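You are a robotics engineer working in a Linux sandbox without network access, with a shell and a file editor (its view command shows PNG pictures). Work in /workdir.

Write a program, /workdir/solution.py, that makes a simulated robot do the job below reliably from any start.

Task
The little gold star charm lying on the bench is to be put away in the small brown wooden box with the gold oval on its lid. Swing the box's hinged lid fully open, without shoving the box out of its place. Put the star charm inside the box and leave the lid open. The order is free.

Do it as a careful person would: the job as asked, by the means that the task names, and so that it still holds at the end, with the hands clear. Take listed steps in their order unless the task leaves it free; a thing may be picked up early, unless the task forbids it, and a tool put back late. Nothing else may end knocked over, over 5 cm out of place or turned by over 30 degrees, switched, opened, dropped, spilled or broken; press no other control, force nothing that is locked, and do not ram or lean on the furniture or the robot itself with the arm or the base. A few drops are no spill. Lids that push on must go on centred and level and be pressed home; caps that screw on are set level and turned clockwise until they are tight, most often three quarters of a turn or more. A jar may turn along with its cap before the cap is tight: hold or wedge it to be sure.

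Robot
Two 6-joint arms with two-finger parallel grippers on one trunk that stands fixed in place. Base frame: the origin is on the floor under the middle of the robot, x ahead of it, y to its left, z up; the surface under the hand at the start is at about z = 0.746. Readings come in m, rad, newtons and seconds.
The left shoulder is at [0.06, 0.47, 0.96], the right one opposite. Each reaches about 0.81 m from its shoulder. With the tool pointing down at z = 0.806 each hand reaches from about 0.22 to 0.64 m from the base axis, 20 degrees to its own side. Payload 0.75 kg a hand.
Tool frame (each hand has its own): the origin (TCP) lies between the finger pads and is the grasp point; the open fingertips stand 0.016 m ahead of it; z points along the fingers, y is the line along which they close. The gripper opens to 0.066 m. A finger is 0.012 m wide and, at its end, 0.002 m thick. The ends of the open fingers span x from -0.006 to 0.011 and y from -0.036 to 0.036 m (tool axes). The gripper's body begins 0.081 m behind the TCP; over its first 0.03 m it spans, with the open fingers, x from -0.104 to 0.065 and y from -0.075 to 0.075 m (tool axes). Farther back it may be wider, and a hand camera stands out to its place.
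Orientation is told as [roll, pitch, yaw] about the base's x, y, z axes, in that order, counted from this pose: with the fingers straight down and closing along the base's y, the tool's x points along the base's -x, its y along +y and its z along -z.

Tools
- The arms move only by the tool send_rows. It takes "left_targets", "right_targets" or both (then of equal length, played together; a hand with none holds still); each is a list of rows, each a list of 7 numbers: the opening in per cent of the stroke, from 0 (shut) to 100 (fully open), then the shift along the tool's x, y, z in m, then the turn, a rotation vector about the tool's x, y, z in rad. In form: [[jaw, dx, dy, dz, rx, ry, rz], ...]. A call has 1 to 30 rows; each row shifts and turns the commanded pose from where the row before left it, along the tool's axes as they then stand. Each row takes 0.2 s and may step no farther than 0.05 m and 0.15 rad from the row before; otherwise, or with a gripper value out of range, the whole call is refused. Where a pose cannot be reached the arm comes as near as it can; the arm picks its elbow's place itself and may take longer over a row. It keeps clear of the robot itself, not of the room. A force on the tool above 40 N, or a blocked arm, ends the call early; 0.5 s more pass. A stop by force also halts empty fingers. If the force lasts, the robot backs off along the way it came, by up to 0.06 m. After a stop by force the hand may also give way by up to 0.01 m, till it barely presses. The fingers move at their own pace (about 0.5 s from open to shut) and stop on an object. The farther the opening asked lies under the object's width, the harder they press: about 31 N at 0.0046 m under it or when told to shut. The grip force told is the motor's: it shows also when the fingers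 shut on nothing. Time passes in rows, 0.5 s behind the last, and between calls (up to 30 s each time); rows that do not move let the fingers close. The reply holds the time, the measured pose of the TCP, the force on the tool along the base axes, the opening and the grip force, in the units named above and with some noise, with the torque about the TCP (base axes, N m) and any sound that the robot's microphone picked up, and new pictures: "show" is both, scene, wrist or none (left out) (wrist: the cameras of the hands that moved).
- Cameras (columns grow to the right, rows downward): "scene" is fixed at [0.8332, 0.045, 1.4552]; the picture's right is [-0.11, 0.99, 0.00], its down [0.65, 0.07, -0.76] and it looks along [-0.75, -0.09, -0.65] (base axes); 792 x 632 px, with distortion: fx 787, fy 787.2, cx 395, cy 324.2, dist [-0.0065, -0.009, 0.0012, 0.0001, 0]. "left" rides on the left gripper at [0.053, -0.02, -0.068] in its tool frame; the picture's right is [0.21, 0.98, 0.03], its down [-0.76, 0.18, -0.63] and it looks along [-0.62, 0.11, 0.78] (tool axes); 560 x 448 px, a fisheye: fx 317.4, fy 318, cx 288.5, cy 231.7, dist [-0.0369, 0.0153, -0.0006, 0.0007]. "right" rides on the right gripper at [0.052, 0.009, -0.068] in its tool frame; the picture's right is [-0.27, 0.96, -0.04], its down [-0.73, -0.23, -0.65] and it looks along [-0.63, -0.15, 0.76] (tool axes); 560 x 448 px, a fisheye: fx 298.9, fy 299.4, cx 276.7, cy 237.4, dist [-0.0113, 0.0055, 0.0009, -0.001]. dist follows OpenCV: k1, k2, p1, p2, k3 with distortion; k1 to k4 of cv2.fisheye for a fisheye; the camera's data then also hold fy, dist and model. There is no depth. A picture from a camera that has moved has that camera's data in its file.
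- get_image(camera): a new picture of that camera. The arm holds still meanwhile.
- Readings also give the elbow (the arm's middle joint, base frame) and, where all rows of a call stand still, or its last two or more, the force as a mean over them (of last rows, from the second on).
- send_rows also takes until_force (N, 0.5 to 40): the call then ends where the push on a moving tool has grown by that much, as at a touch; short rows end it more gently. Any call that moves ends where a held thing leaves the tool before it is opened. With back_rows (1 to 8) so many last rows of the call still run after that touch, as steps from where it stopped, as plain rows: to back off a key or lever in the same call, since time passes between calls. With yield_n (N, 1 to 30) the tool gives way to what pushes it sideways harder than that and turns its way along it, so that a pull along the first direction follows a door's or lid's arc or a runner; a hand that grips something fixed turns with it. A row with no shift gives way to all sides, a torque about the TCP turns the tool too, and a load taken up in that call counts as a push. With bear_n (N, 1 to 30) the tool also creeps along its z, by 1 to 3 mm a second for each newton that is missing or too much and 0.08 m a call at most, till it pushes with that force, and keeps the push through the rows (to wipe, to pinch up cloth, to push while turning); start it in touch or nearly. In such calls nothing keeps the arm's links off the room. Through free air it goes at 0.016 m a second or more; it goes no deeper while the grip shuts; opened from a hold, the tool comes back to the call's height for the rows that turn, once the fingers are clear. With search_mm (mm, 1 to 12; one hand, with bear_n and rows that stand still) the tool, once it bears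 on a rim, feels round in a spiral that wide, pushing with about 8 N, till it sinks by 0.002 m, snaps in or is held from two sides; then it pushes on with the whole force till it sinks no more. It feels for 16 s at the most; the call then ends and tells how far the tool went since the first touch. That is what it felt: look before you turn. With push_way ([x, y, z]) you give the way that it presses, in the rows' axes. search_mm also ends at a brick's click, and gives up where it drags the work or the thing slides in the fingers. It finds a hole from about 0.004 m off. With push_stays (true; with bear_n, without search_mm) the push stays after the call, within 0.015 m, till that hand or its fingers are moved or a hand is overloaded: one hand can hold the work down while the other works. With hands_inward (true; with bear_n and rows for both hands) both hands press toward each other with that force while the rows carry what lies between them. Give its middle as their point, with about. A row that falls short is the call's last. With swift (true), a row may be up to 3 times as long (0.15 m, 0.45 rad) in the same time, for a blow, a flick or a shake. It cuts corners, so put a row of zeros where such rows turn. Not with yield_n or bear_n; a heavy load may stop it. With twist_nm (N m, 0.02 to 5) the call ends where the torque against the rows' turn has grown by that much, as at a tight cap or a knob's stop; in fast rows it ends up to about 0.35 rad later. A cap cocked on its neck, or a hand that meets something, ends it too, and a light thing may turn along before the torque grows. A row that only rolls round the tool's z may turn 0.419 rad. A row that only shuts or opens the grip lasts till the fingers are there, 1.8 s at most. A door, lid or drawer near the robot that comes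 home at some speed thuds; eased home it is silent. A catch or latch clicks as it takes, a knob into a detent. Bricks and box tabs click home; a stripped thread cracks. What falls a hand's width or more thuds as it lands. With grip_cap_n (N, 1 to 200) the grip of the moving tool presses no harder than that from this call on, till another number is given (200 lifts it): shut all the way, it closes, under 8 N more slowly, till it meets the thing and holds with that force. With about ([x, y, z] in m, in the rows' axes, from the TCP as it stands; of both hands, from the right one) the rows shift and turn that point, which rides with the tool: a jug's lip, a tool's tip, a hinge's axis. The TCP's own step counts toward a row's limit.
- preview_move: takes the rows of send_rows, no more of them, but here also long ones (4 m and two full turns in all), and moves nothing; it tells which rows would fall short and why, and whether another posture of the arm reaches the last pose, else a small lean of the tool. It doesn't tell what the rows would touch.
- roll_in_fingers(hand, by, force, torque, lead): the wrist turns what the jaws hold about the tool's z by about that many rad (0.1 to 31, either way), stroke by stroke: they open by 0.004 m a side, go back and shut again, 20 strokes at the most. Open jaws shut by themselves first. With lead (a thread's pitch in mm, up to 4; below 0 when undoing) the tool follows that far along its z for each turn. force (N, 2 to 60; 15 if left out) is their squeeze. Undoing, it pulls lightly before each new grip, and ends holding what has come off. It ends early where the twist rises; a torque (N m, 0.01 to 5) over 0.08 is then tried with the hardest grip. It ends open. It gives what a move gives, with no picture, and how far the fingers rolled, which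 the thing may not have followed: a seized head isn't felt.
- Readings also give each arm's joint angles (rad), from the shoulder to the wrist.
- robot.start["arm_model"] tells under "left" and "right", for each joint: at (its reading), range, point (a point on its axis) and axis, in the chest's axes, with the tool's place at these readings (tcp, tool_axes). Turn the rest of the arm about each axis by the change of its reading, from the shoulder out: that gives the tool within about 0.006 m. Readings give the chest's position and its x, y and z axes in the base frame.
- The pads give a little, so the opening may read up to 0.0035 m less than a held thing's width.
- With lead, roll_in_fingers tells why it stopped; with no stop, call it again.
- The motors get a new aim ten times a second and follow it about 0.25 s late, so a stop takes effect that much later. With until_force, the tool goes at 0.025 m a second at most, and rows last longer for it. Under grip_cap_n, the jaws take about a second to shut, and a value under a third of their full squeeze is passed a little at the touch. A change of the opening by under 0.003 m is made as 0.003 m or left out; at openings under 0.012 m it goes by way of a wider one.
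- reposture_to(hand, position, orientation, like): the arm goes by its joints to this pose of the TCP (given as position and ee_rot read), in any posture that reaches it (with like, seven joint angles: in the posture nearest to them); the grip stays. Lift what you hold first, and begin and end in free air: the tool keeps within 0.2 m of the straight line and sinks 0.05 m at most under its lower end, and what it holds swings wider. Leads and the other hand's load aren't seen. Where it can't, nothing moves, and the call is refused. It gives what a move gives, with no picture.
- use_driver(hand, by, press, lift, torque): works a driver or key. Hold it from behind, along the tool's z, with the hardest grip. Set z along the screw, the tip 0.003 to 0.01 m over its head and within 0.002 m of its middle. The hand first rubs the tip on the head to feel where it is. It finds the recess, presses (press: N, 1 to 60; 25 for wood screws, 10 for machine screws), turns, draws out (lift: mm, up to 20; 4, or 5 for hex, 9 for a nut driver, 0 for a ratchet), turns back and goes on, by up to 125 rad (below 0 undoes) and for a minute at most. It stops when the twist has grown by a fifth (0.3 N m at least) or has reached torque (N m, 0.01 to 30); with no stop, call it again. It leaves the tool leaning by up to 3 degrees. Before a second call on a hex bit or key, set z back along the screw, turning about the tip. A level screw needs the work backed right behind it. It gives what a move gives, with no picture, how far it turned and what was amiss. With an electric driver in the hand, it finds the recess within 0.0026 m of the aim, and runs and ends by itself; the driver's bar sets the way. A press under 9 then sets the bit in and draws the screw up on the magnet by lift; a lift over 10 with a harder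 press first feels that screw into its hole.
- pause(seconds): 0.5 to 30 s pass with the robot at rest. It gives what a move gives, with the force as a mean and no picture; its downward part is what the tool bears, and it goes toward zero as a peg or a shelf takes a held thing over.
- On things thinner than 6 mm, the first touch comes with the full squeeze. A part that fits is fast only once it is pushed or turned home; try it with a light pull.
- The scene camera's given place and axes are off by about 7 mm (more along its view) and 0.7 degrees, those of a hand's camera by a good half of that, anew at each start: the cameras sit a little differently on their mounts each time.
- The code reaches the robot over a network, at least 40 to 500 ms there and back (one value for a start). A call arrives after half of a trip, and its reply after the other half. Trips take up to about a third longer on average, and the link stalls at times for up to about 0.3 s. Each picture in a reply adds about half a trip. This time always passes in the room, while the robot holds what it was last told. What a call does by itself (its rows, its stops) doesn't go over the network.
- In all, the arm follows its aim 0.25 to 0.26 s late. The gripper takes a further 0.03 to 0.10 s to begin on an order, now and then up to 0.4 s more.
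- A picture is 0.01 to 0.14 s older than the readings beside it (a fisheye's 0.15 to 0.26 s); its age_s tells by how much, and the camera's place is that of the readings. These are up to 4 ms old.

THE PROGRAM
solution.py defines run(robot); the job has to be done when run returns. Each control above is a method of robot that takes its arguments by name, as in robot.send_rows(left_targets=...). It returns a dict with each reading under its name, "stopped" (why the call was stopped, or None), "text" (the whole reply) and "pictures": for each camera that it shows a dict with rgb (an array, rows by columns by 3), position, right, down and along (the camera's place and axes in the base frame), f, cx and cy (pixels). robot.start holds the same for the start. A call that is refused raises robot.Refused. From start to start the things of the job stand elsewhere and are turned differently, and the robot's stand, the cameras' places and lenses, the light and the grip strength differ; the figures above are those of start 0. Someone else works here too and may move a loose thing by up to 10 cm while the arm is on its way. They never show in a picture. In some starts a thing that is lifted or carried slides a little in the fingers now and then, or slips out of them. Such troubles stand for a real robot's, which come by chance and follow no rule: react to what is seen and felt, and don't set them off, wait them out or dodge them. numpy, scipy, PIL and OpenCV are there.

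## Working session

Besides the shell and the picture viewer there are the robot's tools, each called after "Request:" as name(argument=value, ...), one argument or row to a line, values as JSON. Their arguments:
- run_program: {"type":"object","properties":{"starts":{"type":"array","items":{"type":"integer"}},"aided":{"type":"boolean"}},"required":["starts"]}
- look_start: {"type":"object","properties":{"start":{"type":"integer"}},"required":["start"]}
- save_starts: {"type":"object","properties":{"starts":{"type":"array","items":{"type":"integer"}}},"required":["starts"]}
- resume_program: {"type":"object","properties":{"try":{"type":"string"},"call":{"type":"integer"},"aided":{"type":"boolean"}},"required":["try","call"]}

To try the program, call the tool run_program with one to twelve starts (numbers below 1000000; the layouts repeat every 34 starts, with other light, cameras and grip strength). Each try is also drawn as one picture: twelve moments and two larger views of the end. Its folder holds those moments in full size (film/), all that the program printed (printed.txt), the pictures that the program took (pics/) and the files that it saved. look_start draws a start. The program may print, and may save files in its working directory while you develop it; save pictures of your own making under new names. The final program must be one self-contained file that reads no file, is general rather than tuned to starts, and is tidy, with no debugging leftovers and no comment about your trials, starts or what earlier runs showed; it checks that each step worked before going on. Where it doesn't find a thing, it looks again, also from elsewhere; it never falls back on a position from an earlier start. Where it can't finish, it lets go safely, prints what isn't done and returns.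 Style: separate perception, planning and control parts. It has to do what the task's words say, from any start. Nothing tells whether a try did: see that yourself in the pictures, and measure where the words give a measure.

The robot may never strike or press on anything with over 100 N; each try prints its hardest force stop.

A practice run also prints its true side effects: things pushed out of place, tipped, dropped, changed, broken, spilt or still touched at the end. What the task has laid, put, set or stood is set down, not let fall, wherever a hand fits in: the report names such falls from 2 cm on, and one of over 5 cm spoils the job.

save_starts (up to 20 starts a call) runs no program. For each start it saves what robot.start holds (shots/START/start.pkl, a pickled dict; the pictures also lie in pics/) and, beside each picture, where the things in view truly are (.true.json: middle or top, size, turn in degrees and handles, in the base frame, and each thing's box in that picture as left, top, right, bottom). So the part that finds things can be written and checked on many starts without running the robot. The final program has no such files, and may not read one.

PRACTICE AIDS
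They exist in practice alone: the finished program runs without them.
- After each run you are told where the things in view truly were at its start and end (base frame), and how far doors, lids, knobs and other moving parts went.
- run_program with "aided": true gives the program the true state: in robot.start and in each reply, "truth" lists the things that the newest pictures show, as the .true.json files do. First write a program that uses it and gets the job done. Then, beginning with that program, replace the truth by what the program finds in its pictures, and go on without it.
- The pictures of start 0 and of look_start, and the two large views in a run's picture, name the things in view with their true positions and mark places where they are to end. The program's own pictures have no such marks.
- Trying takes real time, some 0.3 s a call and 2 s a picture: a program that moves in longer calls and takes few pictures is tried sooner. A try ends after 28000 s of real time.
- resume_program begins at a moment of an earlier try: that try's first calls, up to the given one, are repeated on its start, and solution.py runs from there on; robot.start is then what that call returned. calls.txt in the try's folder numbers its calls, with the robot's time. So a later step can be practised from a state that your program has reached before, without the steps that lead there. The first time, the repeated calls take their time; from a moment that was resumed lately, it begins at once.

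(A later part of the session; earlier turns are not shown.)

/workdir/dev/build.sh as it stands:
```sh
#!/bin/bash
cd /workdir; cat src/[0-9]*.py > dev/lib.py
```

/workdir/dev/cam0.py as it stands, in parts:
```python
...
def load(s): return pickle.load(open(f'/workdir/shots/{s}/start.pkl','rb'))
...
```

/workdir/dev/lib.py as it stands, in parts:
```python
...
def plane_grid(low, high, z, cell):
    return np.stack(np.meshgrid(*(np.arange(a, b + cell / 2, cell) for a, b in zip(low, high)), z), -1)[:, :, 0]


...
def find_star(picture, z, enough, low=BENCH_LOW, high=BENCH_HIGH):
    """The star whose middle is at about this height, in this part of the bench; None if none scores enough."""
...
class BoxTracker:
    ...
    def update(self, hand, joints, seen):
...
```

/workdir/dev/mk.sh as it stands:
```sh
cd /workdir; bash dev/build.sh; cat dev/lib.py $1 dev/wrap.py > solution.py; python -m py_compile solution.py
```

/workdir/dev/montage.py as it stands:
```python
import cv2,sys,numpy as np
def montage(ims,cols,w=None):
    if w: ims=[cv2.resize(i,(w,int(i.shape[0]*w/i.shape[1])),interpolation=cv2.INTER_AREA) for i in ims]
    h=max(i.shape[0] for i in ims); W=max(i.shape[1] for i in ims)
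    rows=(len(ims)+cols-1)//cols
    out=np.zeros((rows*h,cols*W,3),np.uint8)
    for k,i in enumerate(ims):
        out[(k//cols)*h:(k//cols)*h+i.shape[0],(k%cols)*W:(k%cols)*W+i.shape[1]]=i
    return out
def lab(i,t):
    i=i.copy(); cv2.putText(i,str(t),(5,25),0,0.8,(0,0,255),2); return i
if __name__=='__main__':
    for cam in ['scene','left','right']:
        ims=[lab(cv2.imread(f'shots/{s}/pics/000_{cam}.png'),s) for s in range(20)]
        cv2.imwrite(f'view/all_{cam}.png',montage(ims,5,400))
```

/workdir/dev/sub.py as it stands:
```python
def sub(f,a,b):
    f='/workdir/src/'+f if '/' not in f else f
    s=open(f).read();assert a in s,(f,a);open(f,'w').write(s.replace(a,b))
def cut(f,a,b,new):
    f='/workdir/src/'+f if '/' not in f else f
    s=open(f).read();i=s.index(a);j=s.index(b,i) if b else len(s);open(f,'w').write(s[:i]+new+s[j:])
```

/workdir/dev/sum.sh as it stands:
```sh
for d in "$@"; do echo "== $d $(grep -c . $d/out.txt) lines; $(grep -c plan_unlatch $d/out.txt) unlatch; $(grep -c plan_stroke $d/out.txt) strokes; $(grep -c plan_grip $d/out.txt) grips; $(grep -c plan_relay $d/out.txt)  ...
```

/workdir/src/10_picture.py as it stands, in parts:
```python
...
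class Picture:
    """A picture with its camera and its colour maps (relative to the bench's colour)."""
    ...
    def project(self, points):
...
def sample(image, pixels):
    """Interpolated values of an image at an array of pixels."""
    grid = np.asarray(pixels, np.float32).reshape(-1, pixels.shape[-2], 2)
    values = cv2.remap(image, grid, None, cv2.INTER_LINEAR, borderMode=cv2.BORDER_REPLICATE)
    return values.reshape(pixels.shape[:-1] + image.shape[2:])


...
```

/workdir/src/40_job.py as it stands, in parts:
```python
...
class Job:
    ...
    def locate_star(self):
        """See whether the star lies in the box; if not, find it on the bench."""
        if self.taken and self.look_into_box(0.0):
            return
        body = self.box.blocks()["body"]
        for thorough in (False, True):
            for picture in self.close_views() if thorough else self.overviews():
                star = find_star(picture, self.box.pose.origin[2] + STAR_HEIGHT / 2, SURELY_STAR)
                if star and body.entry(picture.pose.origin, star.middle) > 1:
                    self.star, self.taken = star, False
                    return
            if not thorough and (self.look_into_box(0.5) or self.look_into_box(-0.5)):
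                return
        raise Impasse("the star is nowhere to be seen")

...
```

```bash
cd /workdir && cat > dev/g6.py <<'E'
from util import *
ims=[]
for s,cam in((38,'right'),(4,'right'),(1,'right'),(15,'scene'),(52,'right')):
    st=load(s);T={}
    for f in glob.glob(f'shots/{s}/**/*.true.json',recursive=True):
        j=json.load(open(f));j=j['things'] if isinstance(j,dict) else j
        T.update({x['name']:x for x in j})
    c=np.array(T['star charm']['centre']);p=Picture(st['pictures'][cam]);stars=[];o=lib.fit_star
    def spy(*a):
        v=o(*a);stars.append(v);return v
    lib.fit_star=spy;find_star(p,c[2],0);lib.fit_star=o
    stars.sort(key=lambda v:-v.score)
    print(s,cam,c,[(v.middle[:2].round(3).tolist(),round(v.score,3)) for v in stars[:4]])
    v=[v for v in stars if np.linalg.norm(v.middle-c)>.05][0];m=v.middle
    ims.append(np.ascontiguousarray(sample(st['pictures'][cam]['rgb'],p.project(plane_grid(m[:2]-.04,m[:2]+.04,m[2],.0004)))[...,::-1]))
cv2.imwrite('view/a.png',montage(ims,5,200))
E
python dev/g6.py
```

```text
38 right [ 0.28 -0.16  0.75] [([0.25, -0.111], 1.215), ([0.25, -0.111], 1.215), ([0.353, 0.057], 0.944), ([0.352, 0.057], 0.924)]
4 right [ 0.28 -0.16  0.75] [([0.247, -0.113], 1.181), ([0.247, -0.113], 1.159), ([0.459, -0.456], 0.901), ([0.343, 0.046], 0.9)]
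1 right [ 0.4  -0.16  0.76] [([0.352, -0.141], 1.099), ([0.352, -0.141], 1.099), ([0.317, 0.046], 0.923), ([0.491, 0.155], 0.775)]
15 scene [ 0.34 -0.23  0.76] [([0.349, -0.233], 1.146), ([0.602, 0.181], 1.006), ([0.401, 0.027], 0.903), ([0.401, 0.027], 0.903)]
52 right [ 0.3  -0.13  0.76] [([0.303, -0.123], 1.23), ([0.303, -0.123], 1.23), ([0.603, -0.454], 1.004), ([0.603, -0.454], 1.004)]
```

View /workdir/view/a.png

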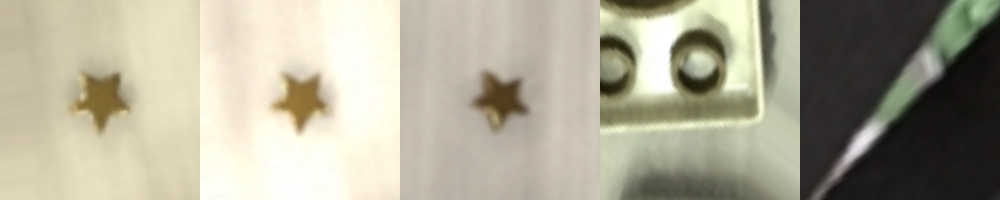

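```bash
cd /workdir && cat > dev/ed.py <<'E'
from sub import *
sub('40_job.py','''        for thorough in (False, True):
''','''        misled = len(self.grips_tried) % 3 == 2  # from afar, something else may look like the star
        for thorough in (misled, not misled):
''')
E
cd dev && python ed.py && cd .. && bash dev/mk.sh
```

```text
(no output)
```

Request:
run_program(
  starts=[53,54,55,56,57,71,78,87],
  aided=true,
)

```text
start 53: the program ran to its end; ended at 416 s after 179 calls; force stops 0; side effects: none; picture: runs/046_start53/film.png
truly, at the start (base frame, m): music box lid middle [0.307, 0.155, 0.819], turned to -0.0 degrees (shut 0.0, open 100.0); star charm middle [0.266, 0.054, 0.755], turned 93.0 degrees; music box middle [0.307, 0.155, 0.783], turned -166.0 degrees; music box crank middle [0.275, 0.211, 0.781], turned to 0.5 degrees (shut 0.0, open 360.0); nail drill switch middle [0.443, 0.357, 0.781], slid to 0.0 (shut 0.0, open 0.008); nail drill middle [0.446, 0.354, 0.764], turned -45.0 degrees; loose nail tip middle [0.448, 0.476, 0.754], turned 47.0 degrees; brush washer key middle [0.493, -0.132, 0.779], slid to -0.0 (shut 0.0, open 0.002); gel brush middle [0.571, 0.469, 0.831], turned -90.0 degrees; gel brush middle [0.571, 0.496, 0.831], turned -90.0 degrees; loose nail tip middle [0.519, 0.453, 0.754], turned -70.0 degrees; nail drill bit middle [0.508, 0.292, 0.763], turned to 0.0 degrees (shut 0.0, open 360.0); make-up brush middle [0.546, 0.039, 0.762], turned -6.0 degrees; emery board middle [0.483, 0.563, 0.754], turned -87.0 degrees; nail polish cap middle [0.596, 0.408, 0.807], turned -115.0 degrees; gel brush pot middle [0.571, 0.483, 0.794], turned -90.0 degrees
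truly, at the end (base frame, m): 
truly, parts that move: music box lid turns from 0 (shut) to 100 (open) degrees: -0 at the start, -0 to 99.7 on the way, 99.7 at the end; music box crank turns from 0 (shut) to 360 (open) degrees: 0.5 at the start, 0.5 to 8.1 on the way, 8.1 at the end; nail drill switch slides from 0 (shut) to 8 (open) mm: 0 at the start, 0 to 0 on the way, 0 at the end; brush washer key slides from 0 (shut) to 2 (open) mm: -0 at the start, -0 to -0 on the way, -0 at the end; nail drill bit turns from 0 (shut) to 360 (open) degrees: 0 at the start, 0 to 0 on the way, 0 at the end; bag sealer arm turns from 0 (shut) to 18 (open) degrees: -0 at the start, -0 to -0 on the way, -0 at the end; wax warmer dial turns from 0 (shut) to 120 (open) degrees: 0 at the start, 0 to 0 on the way, 0 at the end; wax warmer lid turns from 0 (shut) to 100 (open) degrees: -0 at the start, -0 to -0 on the way, -0 at the end
The lid is open and the star lies in the box.

start 54: the program ran to its end; ended at 190 s after 80 calls; force stops 0; side effects: none; picture: runs/046_start54/film.png
truly, at the start (base frame, m): music box lid middle [0.391, 0.108, 0.832], turned to 13.9 degrees (shut 0.0, open 100.0); star charm middle [0.314, -0.177, 0.757], turned -24.0 degrees; music box middle [0.393, 0.108, 0.785], turned 79.0 degrees; nail drill switch middle [0.445, 0.285, 0.783], slid to 0.0 (shut 0.0, open 0.008); music box crank middle [0.457, 0.113, 0.784], turned to 0.5 degrees (shut 0.0, open 360.0); nail drill middle [0.447, 0.281, 0.766], turned -61.0 degrees; nail drill bit middle [0.489, 0.204, 0.765], turned to 0.0 degrees (shut 0.0, open 360.0); nail polish cap middle [0.567, 0.337, 0.809], turned -102.0 degrees; gel brush middle [0.575, 0.401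, 0.833], turned -88.0 degrees; nail polish cap middle [0.631, 0.213, 0.809], turned -22.0 degrees; felt cleaning pad middle [0.584, 0.18, 0.767]; nail polish cap middle [0.603, 0.341, 0.809], turned -112.0 degrees; nail polish bottle middle [0.567, 0.337, 0.777], turned -102.0 degrees; gel brush middle [0.574, 0.428, 0.833], turned -88.0 degrees; loose nail tip middle [0.489, 0.392, 0.756], turned 37.0 degrees; ring middle [0.568, 0.117, 0.761], turned -88.0 degrees
truly, at the end (base frame, m): music box lid middle [0.34, 0.12, 0.86], turned to 98.9 degrees (shut 0.0, open 100.0); star charm middle [0.363, 0.092, 0.785], turned -24.0 degrees; music box middle [0.392, 0.11, 0.785], turned 79.0 degrees; bag sealer arm middle [0.454, -0.598, 0.82], turned to -0.0 degrees (shut 0.0, open 18.0); nail drill switch middle [0.445, 0.285, 0.783], slid to 0.0 (shut 0.0, open 0.008); loose nail tip middle [0.489, 0.392, 0.756], turned 37.0 degrees; emery board middle [0.484, 0.491, 0.756], turned -85.0 degrees; nail polish cap middle [0.567, 0.337, 0.809], turned -102.0 degrees; packing board middle [0.376, -0.599, 0.766], turned -88.0 degrees; nail drill middle [0.447, 0.281, 0.766], turned -61.0 degrees; gel brush pot middle [0.575, 0.415, 0.796], turned -88.0 degrees; loose nail tip middle [0.524, 0.383, 0.756], turned -68.0 degrees; emery board middle [0.517, 0.508, 0.756], turned -95.0 degrees; loose nail tip middle [0.541, 0.452, 0.756], turned -33.0 degrees; water jug middle [0.578, -0.349, 0.816], turned -108.0 degrees; nail polish cap middle [0.603, 0.341, 0.809], turned -112.0 degrees
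truly, parts that move: music box lid turns from 0 (shut) to 100 (open) degrees: 13.9 at the start, 13.3 to 99 on the way, 98.9 at the end; nail drill switch slides from 0 (shut) to 8 (open) mm: 0 at the start, 0 to 0 on the way, 0 at the end; music box crank turns from 0 (shut) to 360 (open) degrees: 0.5 at the start, 0.5 to 1.5 on the way, 1.5 at the end; nail drill bit turns from 0 (shut) to 360 (open) degrees: 0 at the start, 0 to 0 on the way, 0 at the end; bag sealer arm turns from 0 (shut) to 18 (open) degrees: -0 at the start, -0 to -0 on the way, -0 at the end; dust collector switch slides from 0 (shut) to 8 (open) mm: 0 at the start, 0 to 0 on the way, 0 at the end; music box swan turns from 0 (shut) to 360 (open) degrees: -0 at the start, -0.2 to -0 on the way, -0.2 at the end; brush washer key slides from 0 (shut) to 2 (open) mm: -0 at the start, -0 to -0 on the way, -0 at the end
The lid is open and the star lies in the box.

start 55: the program ran to its end; ended at 170 s after 82 calls; force stops 0; side effects: none; picture: runs/046_start55/film.png
truly, at the start (base frame, m): music box lid middle [0.336, 0.116, 0.836], turned to 18.1 degrees (shut 0.0, open 100.0); star charm middle [0.318, -0.192, 0.758], turned -92.0 degrees; music box middle [0.339, 0.115, 0.786], turned 72.0 degrees; music box crank middle [0.404, 0.112, 0.785], turned to 0.5 degrees (shut 0.0, open 360.0); nail drill switch middle [0.403, 0.31, 0.785], slid to 0.0 (shut 0.0, open 0.008); nail polish cap middle [0.493, 0.316, 0.81], turned -57.0 degrees; nail drill middle [0.406, 0.307, 0.768], turned -42.0 degrees; nail drill bit middle [0.471, 0.248, 0.766], turned to 0.0 degrees (shut 0.0, open 360.0); brush washer key middle [0.477, -0.161, 0.783], slid to -0.0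 (shut 0.0, open 0.002); ring middle [0.493, 0.164, 0.762], turned -84.0 degrees; felt cleaning pad middle [0.527, 0.223, 0.768]; nail polish bottle middle [0.493, 0.316, 0.779], turned -57.0 degrees; ring middle [0.532, 0.168, 0.763], turned -84.0 degrees; ring dish middle [0.516, 0.125, 0.761], turned -84.0 degrees; nail polish cap middle [0.543, 0.349, 0.81], turned -83.0 degrees; bangle middle [0.518, 0.108, 0.764], turned -84.0 degrees
truly, at the end (base frame, m): music box lid middle [0.286, 0.139, 0.861], turned to 98.1 degrees (shut 0.0, open 100.0); star charm middle [0.308, 0.1, 0.786], turned -114.0 degrees; music box middle [0.336, 0.121, 0.786], turned 70.0 degrees; gel brush middle [0.511, 0.444, 0.835], turned -86.0 degrees; bag sealer arm middle [0.424, -0.558, 0.822], turned to -0.0 degrees (shut 0.0, open 18.0); gel brush pot middle [0.51, 0.458, 0.798], turned -86.0 degrees; nail polish cap middle [0.493, 0.316, 0.81], turned -57.0 degrees; nail polish cap middle [0.541, 0.385, 0.81], turned -110.0 degrees; nail drill switch middle [0.403, 0.31, 0.785], slid to 0.0 (shut 0.0, open 0.008); loose nail tip middle [0.425, 0.431, 0.758], turned 39.0 degrees; nail polish cap middle [0.543, 0.349, 0.81], turned -83.0 degrees; loose nail tip middle [0.461, 0.424, 0.758], turned -66.0 degrees; emery board middle [0.417, 0.531, 0.757], turned -83.0 degrees; nail drill middle [0.406, 0.307, 0.768], turned -42.0 degrees; packing board middle [0.346, -0.562, 0.767], turned -86.0 degrees; loose nail tip middle [0.476, 0.493, 0.758], turned -31.0 degrees
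truly, parts that move: music box lid turns from 0 (shut) to 100 (open) degrees: 18.1 at the start, 18 to 98.1 on the way, 98.1 at the end; music box crank turns from 0 (shut) to 360 (open) degrees: 0.5 at the start, 0.5 to 0.6 on the way, 0.6 at the end; nail drill switch slides from 0 (shut) to 8 (open) mm: 0 at the start, 0 to 0 on the way, 0 at the end; nail drill bit turns from 0 (shut) to 360 (open) degrees: 0 at the start, 0 to 0 on the way, 0 at the end; brush washer key slides from 0 (shut) to 2 (open) mm: -0 at the start, -0 to -0 on the way, -0 at the end; bag sealer arm turns from 0 (shut) to 18 (open) degrees: -0 at the start, -0 to -0 on the way, -0 at the end; music box swan turns from 0 (shut) to 360 (open) degrees: 0 at the start, -0.2 to 0 on the way, -0.2 at the end; brush washer mat turns from 0 (shut) to 360 (open) degrees: -0 at the start, -0 to -0 on the way, -0 at the end
The lid is open and the star lies in the box.

start 56: the program ran to its end; ended at 384 s after 182 calls; force stops 1, the hardest at 40 N; side effects: none; picture: runs/046_start56/film.png
truly, at the start (base frame, m): music box lid middle [0.309, 0.039, 0.821], turned to -0.0 degrees (shut 0.0, open 100.0); star charm middle [0.29, -0.295, 0.757], turned -30.0 degrees; music box middle [0.31, 0.039, 0.785], turned -60.0 degrees; music box crank middle [0.264, -0.007, 0.784], turned to 0.6 degrees (shut 0.0, open 360.0); brush washer mat middle [0.497, -0.279, 0.787], turned to -0.0 degrees (shut 0.0, open 360.0); brush washer key middle [0.455, -0.333, 0.782], slid to -0.0 (shut 0.0, open 0.002); brush washer middle [0.488, -0.29, 0.792], turned -38.0 degrees; nail drill switch middle [0.501, 0.218, 0.783], slid to 0.0 (shut 0.0, open 0.008); nail drill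 middle [0.502, 0.215, 0.766], turned -68.0 degrees; nail drill bit middle [0.536, 0.133, 0.765], turned to 0.0 degrees (shut 0.0, open 360.0); water jug middle [0.534, -0.419, 0.816], turned -117.0 degrees; make-up brush middle [0.568, -0.201, 0.764], turned -21.0 degrees; make-up brush middle [0.572, -0.149, 0.764], turned -16.0 degrees; make-up brush middle [0.587, -0.115, 0.764], turned -7.0 degrees; ring middle [0.581, 0.038, 0.76], turned -99.0 degrees; nail polish cap middle [0.632, 0.157, 0.809], turned -117.0 degrees
truly, at the end (base frame, m): music box lid middle [0.357, 0.068, 0.859], turned to 99.3 degrees (shut 0.0, open 100.0); star charm middle [0.343, 0.02, 0.785], turned 70.0 degrees; music box middle [0.311, 0.042, 0.785], turned -60.0 degrees; water jug middle [0.534, -0.419, 0.816], turned -117.0 degrees; brush washer key middle [0.455, -0.333, 0.782], slid to -0.0 (shut 0.0, open 0.002); bag sealer arm middle [0.374, -0.646, 0.82], turned to -0.0 degrees (shut 0.0, open 18.0); brush washer mat middle [0.497, -0.279, 0.787], turned to -0.0 degrees (shut 0.0, open 360.0); brush washer middle [0.488, -0.29, 0.792], turned -38.0 degrees; packing board middle [0.296, -0.634, 0.766], turned -97.0 degrees; tin of wax middle [0.577, -0.501, 0.771], turned -97.0 degrees; emery board middle [0.572, 0.426, 0.756], turned -94.0 degrees; gel brush middle [0.652, 0.349, 0.833], turned -97.0 degrees; gel brush middle [0.649, 0.323, 0.833], turned -97.0 degrees; loose nail tip middle [0.561, 0.326, 0.756], turned 28.0 degrees; nail drill switch middle [0.501, 0.218, 0.783], slid to 0.0 (shut 0.0, open 0.008); bag sealer middle [0.372, -0.663, 0.779], turned -97.0 degrees
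truly, parts that move: music box lid turns from 0 (shut) to 100 (open) degrees: -0 at the start, -0 to 99.3 on the way, 99.3 at the end; music box crank turns from 0 (shut) to 360 (open) degrees: 0.6 at the start, 0.6 to 2.9 on the way, 2.9 at the end; brush washer mat turns from 0 (shut) to 360 (open) degrees: -0 at the start, -0 to -0 on the way, -0 at the end; brush washer key slides from 0 (shut) to 2 (open) mm: -0 at the start, -0 to -0 on the way, -0 at the end; nail drill switch slides from 0 (shut) to 8 (open) mm: 0 at the start, 0 to 0 on the way, 0 at the end; nail drill bit turns from 0 (shut) to 360 (open) degrees: 0 at the start, 0 to 0 on the way, 0 at the end; bag sealer arm turns from 0 (shut) to 18 (open) degrees: -0 at the start, -0 to -0 on the way, -0 at the end; wax warmer dial turns from 0 (shut) to 120 (open) degrees: 0 at the start, 0 to 0 on the way, 0 at the end
Setback: the star is not in sight.
Setback: the right hand was stopped: stopped in row 5 (right hand): the force on the tool passed its limit at 40 N (the readings are from after the stop); the commanded pose is now the measured one.
The lid is open and the star lies in the box.

start 57: the program ran to its end; ended at 280 s after 136 calls; force stops 0; side effects: none; picture: runs/046_start57/film.png
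truly, at the start (base frame, m): music box lid middle [0.274, 0.056, 0.817], turned to -0.0 degrees (shut 0.0, open 100.0); star charm middle [0.412, -0.101, 0.752], turned 4.0 degrees; music box middle [0.274, 0.056, 0.78], turned -178.0 degrees; brush washer key middle [0.457, -0.165, 0.777], slid to -0.0 (shut 0.0, open 0.002); brush washer mat middle [0.517, -0.135, 0.783], turned to -0.0 degrees (shut 0.0, open 360.0); brush washer middle [0.505, -0.141, 0.788], turned -63.0 degrees; make-up brush middle [0.481, 0.022, 0.759], turned 8.0 degrees; music box crank middle [0.255, 0.117, 0.779], turned to 0.5 degrees (shut 0.0, open 360.0); make-up brush middle [0.532, -0.011, 0.759], turned 3.0 degrees; make-up brush middle [0.545, -0.052, 0.759], turned -11.0 degrees; water jug middle [0.527, -0.29, 0.812], turned -107.0 degrees; bangle middle [0.536, 0.116, 0.758], turned -87.0 degrees; ultrasonic cleaner key middle [0.646, -0.001, 0.783], slid to -0.0 (shut 0.0, open 0.002); nail drill bit middle [0.448, 0.192, 0.76], turned to 0.0 degrees (shut 0.0, open 360.0); ring dish middle [0.535, 0.134, 0.755], turned -87.0 degrees; ring middle [0.517, 0.177, 0.756], turned -87.0 degrees
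truly, at the end (base frame, m): music box lid middle [0.277, 0.003, 0.855], turned to 100.0 degrees (shut 0.0, open 100.0); star charm middle [0.244, 0.049, 0.78], turned 7.0 degrees; music box middle [0.275, 0.057, 0.78], turned -178.0 degrees; bag sealer arm middle [0.405, -0.539, 0.816], turned to -0.0 degrees (shut 0.0, open 18.0); packing board middle [0.327, -0.54, 0.761], turned -87.0 degrees; bag sealer middle [0.406, -0.557, 0.775], turned -88.0 degrees; nail drill switch middle [0.458, 0.284, 0.779], slid to 0.0 (shut 0.0, open 0.008); water jug middle [0.527, -0.29, 0.812], turned -107.0 degrees; nail drill middle [0.458, 0.28, 0.762], turned -96.0 degrees; tin of wax middle [0.586, -0.439, 0.766], turned -87.0 degrees; tin of wax middle [0.582, -0.364, 0.766], turned -87.0 degrees; lash comb middle [0.538, -0.596, 0.756], turned -87.0 degrees; brush washer key middle [0.457, -0.165, 0.777], slid to -0.0 (shut 0.0, open 0.002); cuticle pusher middle [0.567, -0.595, 0.757], turned -87.0 degrees; felt cleaning pad middle [0.531, 0.239, 0.762]; nail drill bit middle [0.448, 0.192, 0.76], turned to 0.0 degrees (shut 0.0, open 360.0)
truly, parts that move: music box lid turns from 0 (shut) to 100 (open) degrees: -0 at the start, -0 to 100 on the way, 100 at the end; brush washer key slides from 0 (shut) to 2 (open) mm: -0 at the start, -0 to -0 on the way, -0 at the end; brush washer mat turns from 0 (shut) to 360 (open) degrees: -0 at the start, -0 to -0 on the way, -0 at the end; music box crank turns from 0 (shut) to 360 (open) degrees: 0.5 at the start, 0.5 to 6 on the way, 6 at the end; ultrasonic cleaner key slides from 0 (shut) to 2 (open) mm: -0 at the start, -0 to -0 on the way, -0 at the end; nail drill bit turns from 0 (shut) to 360 (open) degrees: 0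 at the start, 0 to 0 on the way, 0 at the end; bag sealer arm turns from 0 (shut) to 18 (open) degrees: -0 at the start, -0 to -0 on the way, -0 at the end; nail drill switch slides from 0 (shut) to 8 (open) mm: 0 at the start, 0 to 0 on the way, 0 at the end
The lid is open and the star lies in the box.

start 71: the program ran to its end; ended at 404 s after 203 calls; force stops 0; side effects: none; picture: runs/046_start71/film.png
truly, at the start (base frame, m): music box lid middle [0.303, 0.152, 0.822], turned to -0.0 degrees (shut 0.0, open 100.0); star charm middle [0.348, -0.269, 0.757], turned 166.0 degrees; music box middle [0.303, 0.152, 0.785], turned 179.0 degrees; music box crank middle [0.287, 0.214, 0.784], turned to 0.5 degrees (shut 0.0, open 360.0); nail drill switch middle [0.454, 0.29, 0.784], slid to 0.0 (shut 0.0, open 0.008); brush washer key middle [0.46, -0.222, 0.782], slid to -0.0 (shut 0.0, open 0.002); nail drill middle [0.456, 0.287, 0.767], turned -52.0 degrees; nail polish cap middle [0.554, 0.239, 0.809], turned -56.0 degrees; bangle middle [0.545, 0.033, 0.763], turned -85.0 degrees; gel brush middle [0.579, 0.373, 0.834], turned -94.0 degrees; ring middle [0.523, 0.089, 0.761], turned -85.0 degrees; make-up brush middle [0.54, -0.056, 0.764], turned 9.0 degrees; make-up brush middle [0.537, -0.097, 0.764], turned -4.0 degrees; ring dish middle [0.544, 0.05, 0.76], turned -85.0 degrees; brush washer mat middle [0.528, -0.227, 0.788], turned to -0.0 degrees (shut 0.0, open 360.0); nail drill bit middle [0.511, 0.218, 0.765], turned to 0.0 degrees (shut 0.0, open 360.0)
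truly, at the end (base frame, m): music box lid middle [0.302, 0.098, 0.86], turned to 100.0 degrees (shut 0.0, open 100.0); star charm middle [0.334, 0.128, 0.785], turned 133.0 degrees; music box middle [0.304, 0.151, 0.785], turned 179.0 degrees; bag sealer arm middle [0.351, -0.608, 0.821], turned to -0.0 degrees (shut 0.0, open 18.0); water jug middle [0.501, -0.374, 0.817], turned -114.0 degrees; gel brush middle [0.581, 0.399, 0.834], turned -94.0 degrees; gel brush middle [0.579, 0.373, 0.834], turned -94.0 degrees; nail drill switch middle [0.454, 0.29, 0.784], slid to 0.0 (shut 0.0, open 0.008); emery board middle [0.498, 0.472, 0.756], turned -91.0 degrees; loose nail tip middle [0.495, 0.383, 0.757], turned 44.0 degrees; tin of wax middle [0.547, -0.454, 0.771], turned -94.0 degrees; nail drill middle [0.456, 0.287, 0.767], turned -52.0 degrees; gel brush pot middle [0.58, 0.386, 0.797], turned -94.0 degrees; emery board middle [0.533, 0.486, 0.756], turned 79.0 degrees; tin of wax middle [0.542, -0.529, 0.771], turned -94.0 degrees; packing board middle [0.273, -0.6, 0.766], turned -94.0 degrees
truly, parts that move: music box lid turns from 0 (shut) to 100 (open) degrees: -0 at the start, -0 to 100 on the way, 100 at the end; music box crank turns from 0 (shut) to 360 (open) degrees: 0.5 at the start, 0.5 to 2.1 on the way, 2.1 at the end; nail drill switch slides from 0 (shut) to 8 (open) mm: 0 at the start, 0 to 0 on the way, 0 at the end; brush washer key slides from 0 (shut) to 2 (open) mm: -0 at the start, -0 to -0 on the way, -0 at the end; brush washer mat turns from 0 (shut) to 360 (open) degrees: -0 at the start, -0 to -0 on the way, -0 at the end; nail drill bit turns from 0 (shut) to 360 (open) degrees: 0 at the start, 0 to 0 on the way, 0 at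 the end; bag sealer arm turns from 0 (shut) to 18 (open) degrees: -0 at the start, -0 to -0 on the way, -0 at the end; music box swan turns from 0 (shut) to 360 (open) degrees: -0 at the start, -0.1 to -0 on the way, -0.1 at the end
Setback: the work is not where it was.
The lid is open and the star lies in the box.

start 78: the program ran to its end; ended at 278 s after 147 calls; force stops 0; side effects: none; picture: runs/046_start78/film.png
truly, at the start (base frame, m): music box lid middle [0.368, 0.142, 0.822], turned to -0.0 degrees (shut 0.0, open 100.0); star charm middle [0.377, -0.089, 0.757], turned 3.0 degrees; music box middle [0.368, 0.142, 0.785], turned -67.0 degrees; music box crank middle [0.317, 0.102, 0.784], turned to 0.5 degrees (shut 0.0, open 360.0); nail drill switch middle [0.437, 0.296, 0.784], slid to 0.0 (shut 0.0, open 0.008); nail polish cap middle [0.51, 0.323, 0.809], turned -39.0 degrees; nail drill middle [0.438, 0.293, 0.767], turned -66.0 degrees; nail polish cap middle [0.53, 0.235, 0.809], turned -33.0 degrees; gel brush middle [0.534, 0.398, 0.834], turned -89.0 degrees; gel brush middle [0.534, 0.425, 0.834], turned -89.0 degrees; nail drill bit middle [0.474, 0.212, 0.765], turned to 0.0 degrees (shut 0.0, open 360.0); brush washer key middle [0.466, -0.205, 0.782], slid to -0.0 (shut 0.0, open 0.002); nail polish cap middle [0.56, 0.337, 0.809], turned -114.0 degrees; nail polish bottle middle [0.51, 0.323, 0.777], turned -39.0 degrees; nail polish bottle middle [0.53, 0.235, 0.777], turned -33.0 degrees; loose nail tip middle [0.448, 0.39, 0.756], turned 36.0 degrees
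truly, at the end (base frame, m): music box lid middle [0.419, 0.158, 0.86], turned to 99.2 degrees (shut 0.0, open 100.0); star charm middle [0.399, 0.114, 0.785], turned 82.0 degrees; music box middle [0.37, 0.138, 0.785], turned -67.0 degrees; bag sealer arm middle [0.39, -0.598, 0.82], turned to -0.0 degrees (shut 0.0, open 18.0); water jug middle [0.519, -0.352, 0.816], turned -109.0 degrees; packing board middle [0.311, -0.597, 0.766], turned -89.0 degrees; bag sealer middle [0.39, -0.616, 0.78], turned -89.0 degrees; tin of wax middle [0.572, -0.428, 0.771], turned -89.0 degrees; tin of wax middle [0.573, -0.503, 0.771], turned -89.0 degrees; brush washer key middle [0.466, -0.205, 0.782], slid to -0.0 (shut 0.0, open 0.002); brush washer mat middle [0.534, -0.204, 0.787], turned to -0.0 degrees (shut 0.0, open 360.0); lash comb middle [0.521, -0.659, 0.761], turned -89.0 degrees; brush washer middle [0.52, -0.204, 0.792], turned -89.0 degrees; cuticle pusher middle [0.551, -0.658, 0.762], turned -89.0 degrees; steel tool tray middle [0.551, -0.658, 0.76], turned -89.0 degrees; tweezers middle [0.579, -0.656, 0.762], turned -89.0 degrees
truly, parts that move: music box lid turns from 0 (shut) to 100 (open) degrees: -0 at the start, -0 to 99.2 on the way, 99.2 at the end; music box crank turns from 0 (shut) to 360 (open) degrees: 0.5 at the start, 0.5 to 7.3 on the way, 7.3 at the end; nail drill switch slides from 0 (shut) to 8 (open) mm: 0 at the start, 0 to 0 on the way, 0 at the end; nail drill bit turns from 0 (shut) to 360 (open) degrees: 0 at the start, 0 to 0 on the way, 0 at the end; brush washer key slides from 0 (shut) to 2 (open) mm: -0 at the start, -0 to -0 on the way, -0 at the end; bag sealer arm turns from 0 (shut) to 18 (open) degrees: -0 at the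 start, -0 to -0 on the way, -0 at the end; music box swan turns from 0 (shut) to 360 (open) degrees: -0 at the start, -0.3 to 10.7 on the way, 10.7 at the end; dust collector switch slides from 0 (shut) to 8 (open) mm: 0 at the start, 0 to 0 on the way, 0 at the end
Setback: the left hand was stopped: stopped in row 2 (left hand): the held thing left the tool; the commanded pose is now the measured one.
The lid is open and the star lies in the box.

start 87: the program ran to its end; ended at 402 s after 196 calls; force stops 0; side effects: none; picture: runs/046_start87/film.png
truly, at the start (base frame, m): music box lid middle [0.307, 0.155, 0.819], turned to -0.0 degrees (shut 0.0, open 100.0); star charm middle [0.266, 0.054, 0.755], turned 93.0 degrees; music box middle [0.307, 0.155, 0.783], turned -166.0 degrees; nail drill switch middle [0.443, 0.357, 0.781], slid to 0.0 (shut 0.0, open 0.008); music box crank middle [0.275, 0.211, 0.781], turned to 0.5 degrees (shut 0.0, open 360.0); nail drill middle [0.446, 0.354, 0.764], turned -45.0 degrees; loose nail tip middle [0.448, 0.476, 0.754], turned 47.0 degrees; gel brush middle [0.571, 0.469, 0.831], turned -90.0 degrees; brush washer key middle [0.493, -0.132, 0.779], slid to -0.0 (shut 0.0, open 0.002); nail drill bit middle [0.508, 0.292, 0.763], turned to 0.0 degrees (shut 0.0, open 360.0); gel brush middle [0.571, 0.496, 0.831], turned -90.0 degrees; loose nail tip middle [0.519, 0.453, 0.754], turned -70.0 degrees; nail polish cap middle [0.596, 0.372, 0.807], turned -88.0 degrees; nail polish cap middle [0.596, 0.408, 0.807], turned -115.0 degrees; gel brush pot middle [0.571, 0.483, 0.794], turned -90.0 degrees; make-up brush middle [0.546, 0.039, 0.762], turned -6.0 degrees
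truly, at the end (base frame, m): 
truly, parts that move: music box lid turns from 0 (shut) to 100 (open) degrees: -0 at the start, -0 to 100 on the way, 100 at the end; nail drill switch slides from 0 (shut) to 8 (open) mm: 0 at the start, 0 to 0 on the way, 0 at the end; music box crank turns from 0 (shut) to 360 (open) degrees: 0.5 at the start, 0.3 to 10.3 on the way, 10.3 at the end; brush washer key slides from 0 (shut) to 2 (open) mm: -0 at the start, -0 to -0 on the way, -0 at the end; nail drill bit turns from 0 (shut) to 360 (open) degrees: 0 at the start, 0 to 0 on the way, 0 at the end; music box swan turns from 0 (shut) to 360 (open) degrees: 24.7 at the start, 24.7 to 24.7 on the way, 24.7 at the end; brush washer mat turns from 0 (shut) to 360 (open) degrees: -0 at the start, -0 to -0 on the way, -0 at the end
The lid is open and the star lies in the box.
```

```bash
cd /workdir && bash dev/sum.sh runs/046_start{53,87,56,71}; grep -n -B14 -A8 'passed its limit' runs/046_start56/out.txt | sed -E 's/ +/ /g; s/ lid .* star/ star/' | cut -c1-190 | head -40; head -12 runs/046_start53/calls.txt | tr '\n' ';'
```

```text
== runs/046_start53 177 lines; 1 unlatch; 3 strokes; 2 grips; 1 relays; maxtilt  t0 star
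   !! 12 stopped in row 30 (right hand): the arm was blocked; the com [] None
   !! Setback 12 the right hand was stopped: stopped in row 30 (right hand): the arm was blocked; the commanded pose is now the measured one
lid 99.7 box [0.308, 0.152, 0.783] -168.0 t0 star [0.34, 0.141, 0.783] t0
== runs/046_start87 190 lines; 1 unlatch; 3 strokes; 2 grips; 1 relays; maxtilt  t0 star
lid 100.0 box [0.31, 0.148, 0.783] -167.0 t0 star [0.293, -0.03, 0.755] t0
== runs/046_start56 174 lines; 1 unlatch; 2 strokes; 3 grips; 0 relays; maxtilt  t0 star
   !! Setback 107 the star is not in sight
   !! 149 stopped in row 5 (right hand): the force on the tool passed  [] None
   !! Setback 149 the right hand was stopped: stopped in row 5 (right hand): the force on the tool passed its limit at 40 N (the readings ar
lid 99.3 box [0.311, 0.042, 0.785] -60.0 t0 star [0.343, 0.02, 0.785] t0
== runs/046_start71 205 lines; 1 unlatch; 2 strokes; 4 grips; 2 relays; maxtilt  t0 star
   !! Setback 136 the work is not where it was
lid 100.0 box [0.304, 0.151, 0.785] 179.0 t0 star [0.334, 0.128, 0.785] t0
123-136 r limber<home_in<pick_star at [ 280.5 -362.7 855.9] miss [0.2 0.1 1.2] w 44.0 F [ -1. -1. -10.] star [0.26, -0.371, 0.757] t0
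124-137 r limber<home_in<pick_star at [ 286.8 -366. 857.4] miss [-0.1 0.1 0.1] w 44.0 F [-12. -4. -1.] star [0.26, -0.371, 0.757] t0
125-138 r limber<home_in<pick_star at [ 278.8 -367.1 849.5] miss [-0.7 0.2 0.6] w 44.0 F [4. 2. 8.] star [0.26, -0.371, 0.757] t0
126-139 r limber<home_in<pick_star at [ 274.7 -369.7 846.4] miss [-0.2 1.3 0.5] w 44.0 F [14. 3. -3.] star [0.26, -0.371, 0.757] t0
127- k refind_star 140 [ 261.7 -372.4 756.5] d [-1. 0.3] 0 1.33 
128-141 r glide<settle<<lambda> at [ 264.5 -369.5 783.4] miss [-0.3 1.1 -0.1] w 44.0 F [5. 0. 7.] star [0.26, -0.371, 0.757] t0
129- k refind_star 142 [ 262. -371.4 756.5] d [0.3 1. ] 0 1.37 
130-143 r glide<settle<touch_down at [ 260.6 -366.3 762. ] miss [0. 2.8 0.2] w 44.0 F [5. 1. 7.] star [0.26, -0.371, 0.757] t0
131-144 r glide<settle<touch_down at [ 259.4 -368.5 760.6] miss [-1.2 0.8 -1.2] w 44.0 F [11. 6. -8.] star [0.26, -0.371, 0.757] t0
132-145 r glide<settle<touch_down at [ 262.1 -367.2 762.3] miss [1.6 2. 0.5] w 44.0 F [-6. -3. -7.] star [0.26, -0.371, 0.757] t0
133-146 r glide<settle<touch_down at [ 259.9 -368.4 760.8] miss [-0.7 0.8 -1. ] w 44.0 F [12. 6. -8.] star [0.26, -0.371, 0.757] t0
134-147 r glide<touch_down<stand_astride_star at [ 261.6 -367.6 755.9] miss [1. 1.6 0.1] w 44.0 F [-9. -2. 7.] star [0.26, -0.371, 0.757] t0
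135-148 r glide<touch_down<stand_astride_star at [ 260.6 -367.3 754.1] miss [0.1 1.9 2.3] w 44.4 F [ 8. 2. 23.] star [0.26, -0.371, 0.757] t0
136- !! 149 stopped in row 5 (right hand): the force on the tool passed [] None
137: !! Setback 149 the right hand was stopped: stopped in row 5 (right hand): the force on the tool passed its limit at 40 N (the readings are from after the stop); the commanded pose is no
138-150 r glide<recover at [ 268. -369.3 801.1] miss [-0.2 -0.5 -2.5] w 44.0 F [ -3. -0. -12.] star [0.26, -0.371, 0.757] t0
139- k plan_grip 150 Grip(hand='right', corner=3, lean=np.float64(0.29999999999999993), opening=0.044) cpu3
140-151 r travel<travel<home_in at [ 284.5 -362.8 838.5] miss [ 1.1 -1.1 -1.9] w 44.0 F [-11. -7. 0.] star [0.26, -0.371, 0.757] t0
141-152 r limber<home_in<pick_star at [ 288.5 -355.1 843.6] miss [-0.3 -1.2 -3.2] w 44.0 F [-2. -2. -9.] star [0.26, -0.371, 0.757] t0
142-153 r limber<home_in<pick_star at [ 295.8 -357.8 848.7] miss [-0.2 -0.7 -0.5] w 44.0 F [-3. -1. -9.] star [0.26, -0.371, 0.757] t0
143-154 r limber<home_in<pick_star at [ 287.7 -358.6 839. ] miss [-0.4 0.3 -1.7] w 44.0 F [3. 3. 6.] star [0.26, -0.371, 0.757] t0
144-155 r limber<home_in<pick_star at [ 285.2 -362.1 837.7] miss [ 0.7 0.8 -0.7] w 44.0 F [13. 5. -4.] star [0.26, -0.371, 0.757] t0
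145- k refind_star 156 [ 262.3 -371.7 756.5] d [ 0.3 -0.3] -2 1.34 
1 0.9 s get_image;2 1.5 s get_image;3 2.0 s get_image;4 4.3 s send_rows;5 6.6 s reposture_to;6 13.5 s send_rows;7 16.3 s send_rows;8 18.9 s reposture_to;9 25.8 s send_rows;10 29.6 s send_rows;11 31.8 s reposture_to;12 39.4 s send_rows;
```

```bash
cd /workdir && python - <<'E'
import pickle,numpy as np,glob
np.set_printoptions(precision=2,suppress=True,linewidth=200)
for d in ['046_start53','046_start87']:
  D=pickle.load(open(f'runs/{d}/log.pkl','rb'))
  print('start',np.array(D['start']['right_joint angles']),D['start']['right_position'])
  for i,e in enumerate(D['log'][:15 if '53' in d else 8]):
    if 'right_position' not in e['r']: continue
    print(i+1,e['call'],np.array(e['r']['right_joint angles']),np.array(e['r']['right_position']),np.array(e['r']['right_force']),str(e['r']['stopped'])[:20],[(np.round(v,2) if k in('position') else len(v)) for k,v in e['kw'].items() if k in('position','right_targets')])
E
grep -h 'glide<touch_down' runs/04[0-6]*/out.txt | sed -E 's/.*miss \[(.*)\] w.* F \[([^]]*)\].*/\1 \2/' | awk '{printf "%.0f/%.0f ",$3,$6}' | tr ' ' '\n' | sort -t/ -k1,1n -k2,2n | awk -F/ '{if($1!=p||NR==1){printf "\nmiss %s:",$1};p=$1;printf " %s",$2}' | cut -c1-260
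```

```text
start [1.14 0.98 0.   0.15 0.   2.04 1.14] [0.2888, 0.0293, 1.0045]
4 send_rows [1.14 0.98 0.   0.16 0.   2.03 1.14] [0.29 0.03 1.  ] [-1.1 -3.3 -2.1] None [2]
5 reposture_to [1.14 1.   0.   0.04 0.   2.16 1.14] [0.28 0.01 1.02] [ 9.5 21.3 13.9] None [array([ 0.24, -0.07,  1.01])]
6 send_rows [1.14 1.01 0.   0.04 0.   2.21 1.14] [0.28 0.01 1.02] [ 8.6 20.4 15.8] None [30]
7 send_rows [1.14 1.02 0.   0.03 0.   2.17 1.14] [0.28 0.01 1.02] [ 7.7 17.9 14.1] None [10]
8 reposture_to [1.14 1.   0.   0.04 0.   2.21 1.14] [0.28 0.   1.03] [ 9.7 19.6 13.4] None [array([ 0.23, -0.1 ,  1.01])]
9 send_rows [1.14 1.   0.   0.04 0.   2.21 1.14] [0.28 0.   1.03] [ 9.  19.3 12. ] None [30]
10 send_rows [1.14 1.01 0.   0.06 0.   2.2  1.14] [0.28 0.01 1.02] [2.  3.6 2.1] None [14]
11 reposture_to [1.14 1.01 0.   0.06 0.   2.2  1.14] [0.28 0.01 1.02] [3.6 7.  4.1] None [array([ 0.23, -0.1 ,  1.02])]
12 send_rows [0.16 0.89 0.   0.03 0.01 2.21 0.17] [ 0.56 -0.39  1.09] [-16.   -2.3 -12.6] stopped in row 30 (r [30]
13 send_rows [0.16 0.89 0.   0.03 0.01 2.21 0.17] [ 0.56 -0.39  1.09] [5.5 1.4 2.3] None [2]
14 reposture_to [0.16 0.14 0.   1.44 0.01 1.61 0.17] [ 0.45 -0.41  1.05] [9.1 0.1 0. ] None [array([ 0.45, -0.41,  1.07])]
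15 send_rows [ 0.1  -0.14  0.    1.76 -0.01  1.54  0.1 ] [ 0.37 -0.44  1.05] [15.4  2.8  5.9] None [14]
start [1.14 0.84 0.   0.4  0.   1.92 1.13] [0.2891, 0.0234, 1.0123]
4 send_rows [1.14 0.84 0.   0.4  0.   1.92 1.13] [0.29 0.02 1.01] [-1.5 -5.  -2.2] None [2]
5 reposture_to [1.14 0.26 0.   1.45 0.   1.49 1.14] [ 0.24 -0.09  0.99] [ 8.2 18.9  3.8] None [array([ 0.24, -0.09,  1.01])]
6 send_rows [ 0.1  -0.14  0.    1.76  0.    1.54  0.1 ] [ 0.37 -0.44  1.05] [16.2  2.5  5.1] None [24]
7 send_rows [ 0.1  -0.14  0.    1.76  0.    1.54  0.1 ] [ 0.37 -0.44  1.05] [15.7  1.7  4.5] None []

miss -2: 4 5 6 7
miss -1: 4 5 5 5 5 6
miss -0: 4 4 4 4 5 5 5 5 5 6 6 6 6 6 6 6 6 6 6 7 7 8 8
miss 1: 4 5 5 5 5 5 5 5 6 6 6 6 6 6 6 6 6 6 6 6 6 6 6 7 7 7 7 8 8 8 8 8 9 9 9 10 12
miss 2: 4 5 5 6 6 6 7 7 7 7 7 8 8 8 8 8 8 8 9 9 9 10 10 10 11 11 12 12 13 15 23
miss 3: -3 4 6 9 9 10 10 12 13 16
miss 4: 8 8 8 8 8 9 9 10 11 11 11 12 13 14 17 18 22
miss 5: 8 9 9 10 10 11 11 12 12 12 14 14 15 18
miss 6: -7 9 10 10 11 11 11 11 12 12 12 13 13 13 14 14 15 15 16 17 19 19 21 21 22 31
miss 7: 12 12 13 17 19 23
```

```bash
cd /workdir && cat > solution.py <<'E'
import numpy as np
from scipy.spatial.transform import Rotation
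def run(robot):
    r=robot.start
    def show(t,r): print(t,np.round(r['right_joint angles'],2)[[1,3,5]],np.round(r['right_force']),r['stopped'],'reach' in r['text'])
    R=Rotation.from_euler('xyz',r['right_ee_rot']).as_matrix()@np.diag([-1.,1,-1])
    P=np.array(r['arm_model']['right']['point']);u=P[5]-P[1];u=R.T@u/np.linalg.norm(u)
    def go(d,n): return robot.send_rows(right_targets=[[100,*(u*d/n),0,0,0]]*n)
    show('out',go(.003,2));show('out',go(.007,2));show('in',go(-.012,4));show('in',go(-.02,4))
E
```

```text
(no output)
```

Request:
run_program(
  starts=[53],
  aided=true,
)

```text
start 53: the program ran to its end; ended at 6 s after 4 calls; force stops 0; side effects: none; picture: runs/047_start53/film.png
truly, at the start (base frame, m): music box lid middle [0.307, 0.155, 0.819], turned to -0.0 degrees (shut 0.0, open 100.0); star charm middle [0.266, 0.054, 0.755], turned 93.0 degrees; music box middle [0.307, 0.155, 0.783], turned -166.0 degrees; music box crank middle [0.275, 0.211, 0.781], turned to 0.5 degrees (shut 0.0, open 360.0); nail drill switch middle [0.443, 0.357, 0.781], slid to 0.0 (shut 0.0, open 0.008); nail drill middle [0.446, 0.354, 0.764], turned -45.0 degrees; loose nail tip middle [0.448, 0.476, 0.754], turned 47.0 degrees; brush washer key middle [0.493, -0.132, 0.779], slid to -0.0 (shut 0.0, open 0.002); gel brush middle [0.571, 0.469, 0.831], turned -90.0 degrees; gel brush middle [0.571, 0.496, 0.831], turned -90.0 degrees; loose nail tip middle [0.519, 0.453, 0.754], turned -70.0 degrees; nail drill bit middle [0.508, 0.292, 0.763], turned to 0.0 degrees (shut 0.0, open 360.0); make-up brush middle [0.546, 0.039, 0.762], turned -6.0 degrees; emery board middle [0.483, 0.563, 0.754], turned -87.0 degrees; nail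 polish cap middle [0.596, 0.408, 0.807], turned -115.0 degrees; gel brush pot middle [0.571, 0.483, 0.794], turned -90.0 degrees
truly, at the end (base frame, m): music box lid middle [0.307, 0.155, 0.819], turned to -0.0 degrees (shut 0.0, open 100.0); star charm middle [0.266, 0.054, 0.755], turned 93.0 degrees; music box middle [0.307, 0.155, 0.783], turned -166.0 degrees; music box crank middle [0.275, 0.211, 0.781], turned to 0.5 degrees (shut 0.0, open 360.0); nail drill switch middle [0.443, 0.357, 0.781], slid to 0.0 (shut 0.0, open 0.008); nail drill middle [0.446, 0.354, 0.764], turned -45.0 degrees; loose nail tip middle [0.448, 0.476, 0.754], turned 47.0 degrees; brush washer key middle [0.493, -0.132, 0.779], slid to -0.0 (shut 0.0, open 0.002); gel brush middle [0.571, 0.469, 0.831], turned -90.0 degrees; gel brush middle [0.571, 0.496, 0.831], turned -90.0 degrees; loose nail tip middle [0.519, 0.453, 0.754], turned -70.0 degrees; nail drill bit middle [0.508, 0.292, 0.763], turned to 0.0 degrees (shut 0.0, open 360.0); make-up brush middle [0.546, 0.039, 0.762], turned -6.0 degrees; emery board middle [0.483, 0.563, 0.754], turned -87.0 degrees; nail polish cap middle [0.596, 0.408, 0.807], turned -115.0 degrees; gel brush pot middle [0.571, 0.483, 0.794], turned -90.0 degrees
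truly, parts that move: music box lid turns from 0 (shut) to 100 (open) degrees: -0 at the start, -0 to -0 on the way, -0 at the end; music box crank turns from 0 (shut) to 360 (open) degrees: 0.5 at the start, 0.5 to 0.5 on the way, 0.5 at the end; nail drill switch slides from 0 (shut) to 8 (open) mm: 0 at the start, 0 to 0 on the way, 0 at the end; brush washer key slides from 0 (shut) to 2 (open) mm: -0 at the start, -0 to -0 on the way, -0 at the end; nail drill bit turns from 0 (shut) to 360 (open) degrees: 0 at the start, 0 to 0 on the way, 0 at the end
out [0.98 0.16 2.03] [-1. -3. -2.] None False
out [0.98 0.16 2.03] [-2. -4. -2.] None True
in [1.03 0.04 2.1 ] [ 9. 21. 15.] None False
in [1.03 0.04 2.13] [10. 20. 14.] None False
```

```bash
cd /workdir && cat > solution.py <<'E'
import numpy as np
def run(robot):
    def show(t,r): print(t,np.round(r['right_joint angles'],2)[[0,1,3,5]],np.round(r['right_force']),r['right_position'],r['stopped'],r['clock'])
    r=robot.reposture_to(hand='right',position=[.37,-.44,1.056],orientation=[0,0,0],like=[0.09,-0.15,0,1.76,0,1.54,0.09]);show('A',r)
E
```

```text
(no output)
```

Request:
run_program(
  starts=[53],
  aided=true,
)

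```text
start 53: the program ran to its end; ended at 3 s after 1 calls; force stops 0; side effects: none; picture: runs/048_start53/film.png
truly, at the start (base frame, m): music box lid middle [0.307, 0.155, 0.819], turned to -0.0 degrees (shut 0.0, open 100.0); star charm middle [0.266, 0.054, 0.755], turned 93.0 degrees; music box middle [0.307, 0.155, 0.783], turned -166.0 degrees; music box crank middle [0.275, 0.211, 0.781], turned to 0.5 degrees (shut 0.0, open 360.0); nail drill switch middle [0.443, 0.357, 0.781], slid to 0.0 (shut 0.0, open 0.008); nail drill middle [0.446, 0.354, 0.764], turned -45.0 degrees; loose nail tip middle [0.448, 0.476, 0.754], turned 47.0 degrees; brush washer key middle [0.493, -0.132, 0.779], slid to -0.0 (shut 0.0, open 0.002); gel brush middle [0.571, 0.469, 0.831], turned -90.0 degrees; gel brush middle [0.571, 0.496, 0.831], turned -90.0 degrees; loose nail tip middle [0.519, 0.453, 0.754], turned -70.0 degrees; nail drill bit middle [0.508, 0.292, 0.763], turned to 0.0 degrees (shut 0.0, open 360.0); make-up brush middle [0.546, 0.039, 0.762], turned -6.0 degrees; emery board middle [0.483, 0.563, 0.754], turned -87.0 degrees; nail polish cap middle [0.596, 0.408, 0.807], turned -115.0 degrees; gel brush pot middle [0.571, 0.483, 0.794], turned -90.0 degrees
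truly, at the end (base frame, m): 
truly, parts that move: music box lid turns from 0 (shut) to 100 (open) degrees: -0 at the start, -0 to -0 on the way, -0 at the end; music box crank turns from 0 (shut) to 360 (open) degrees: 0.5 at the start, 0.5 to 0.5 on the way, 0.5 at the end; nail drill switch slides from 0 (shut) to 8 (open) mm: 0 at the start, 0 to 0 on the way, 0 at the end; brush washer key slides from 0 (shut) to 2 (open) mm: -0 at the start, -0 to -0 on the way, -0 at the end; nail drill bit turns from 0 (shut) to 360 (open) degrees: 0 at the start, 0 to 0 on the way, 0 at the end
A [ 0.1  -0.13  1.76  1.54] [16.  3.  7.] [0.3732, -0.4387, 1.0477] None 2.7
```

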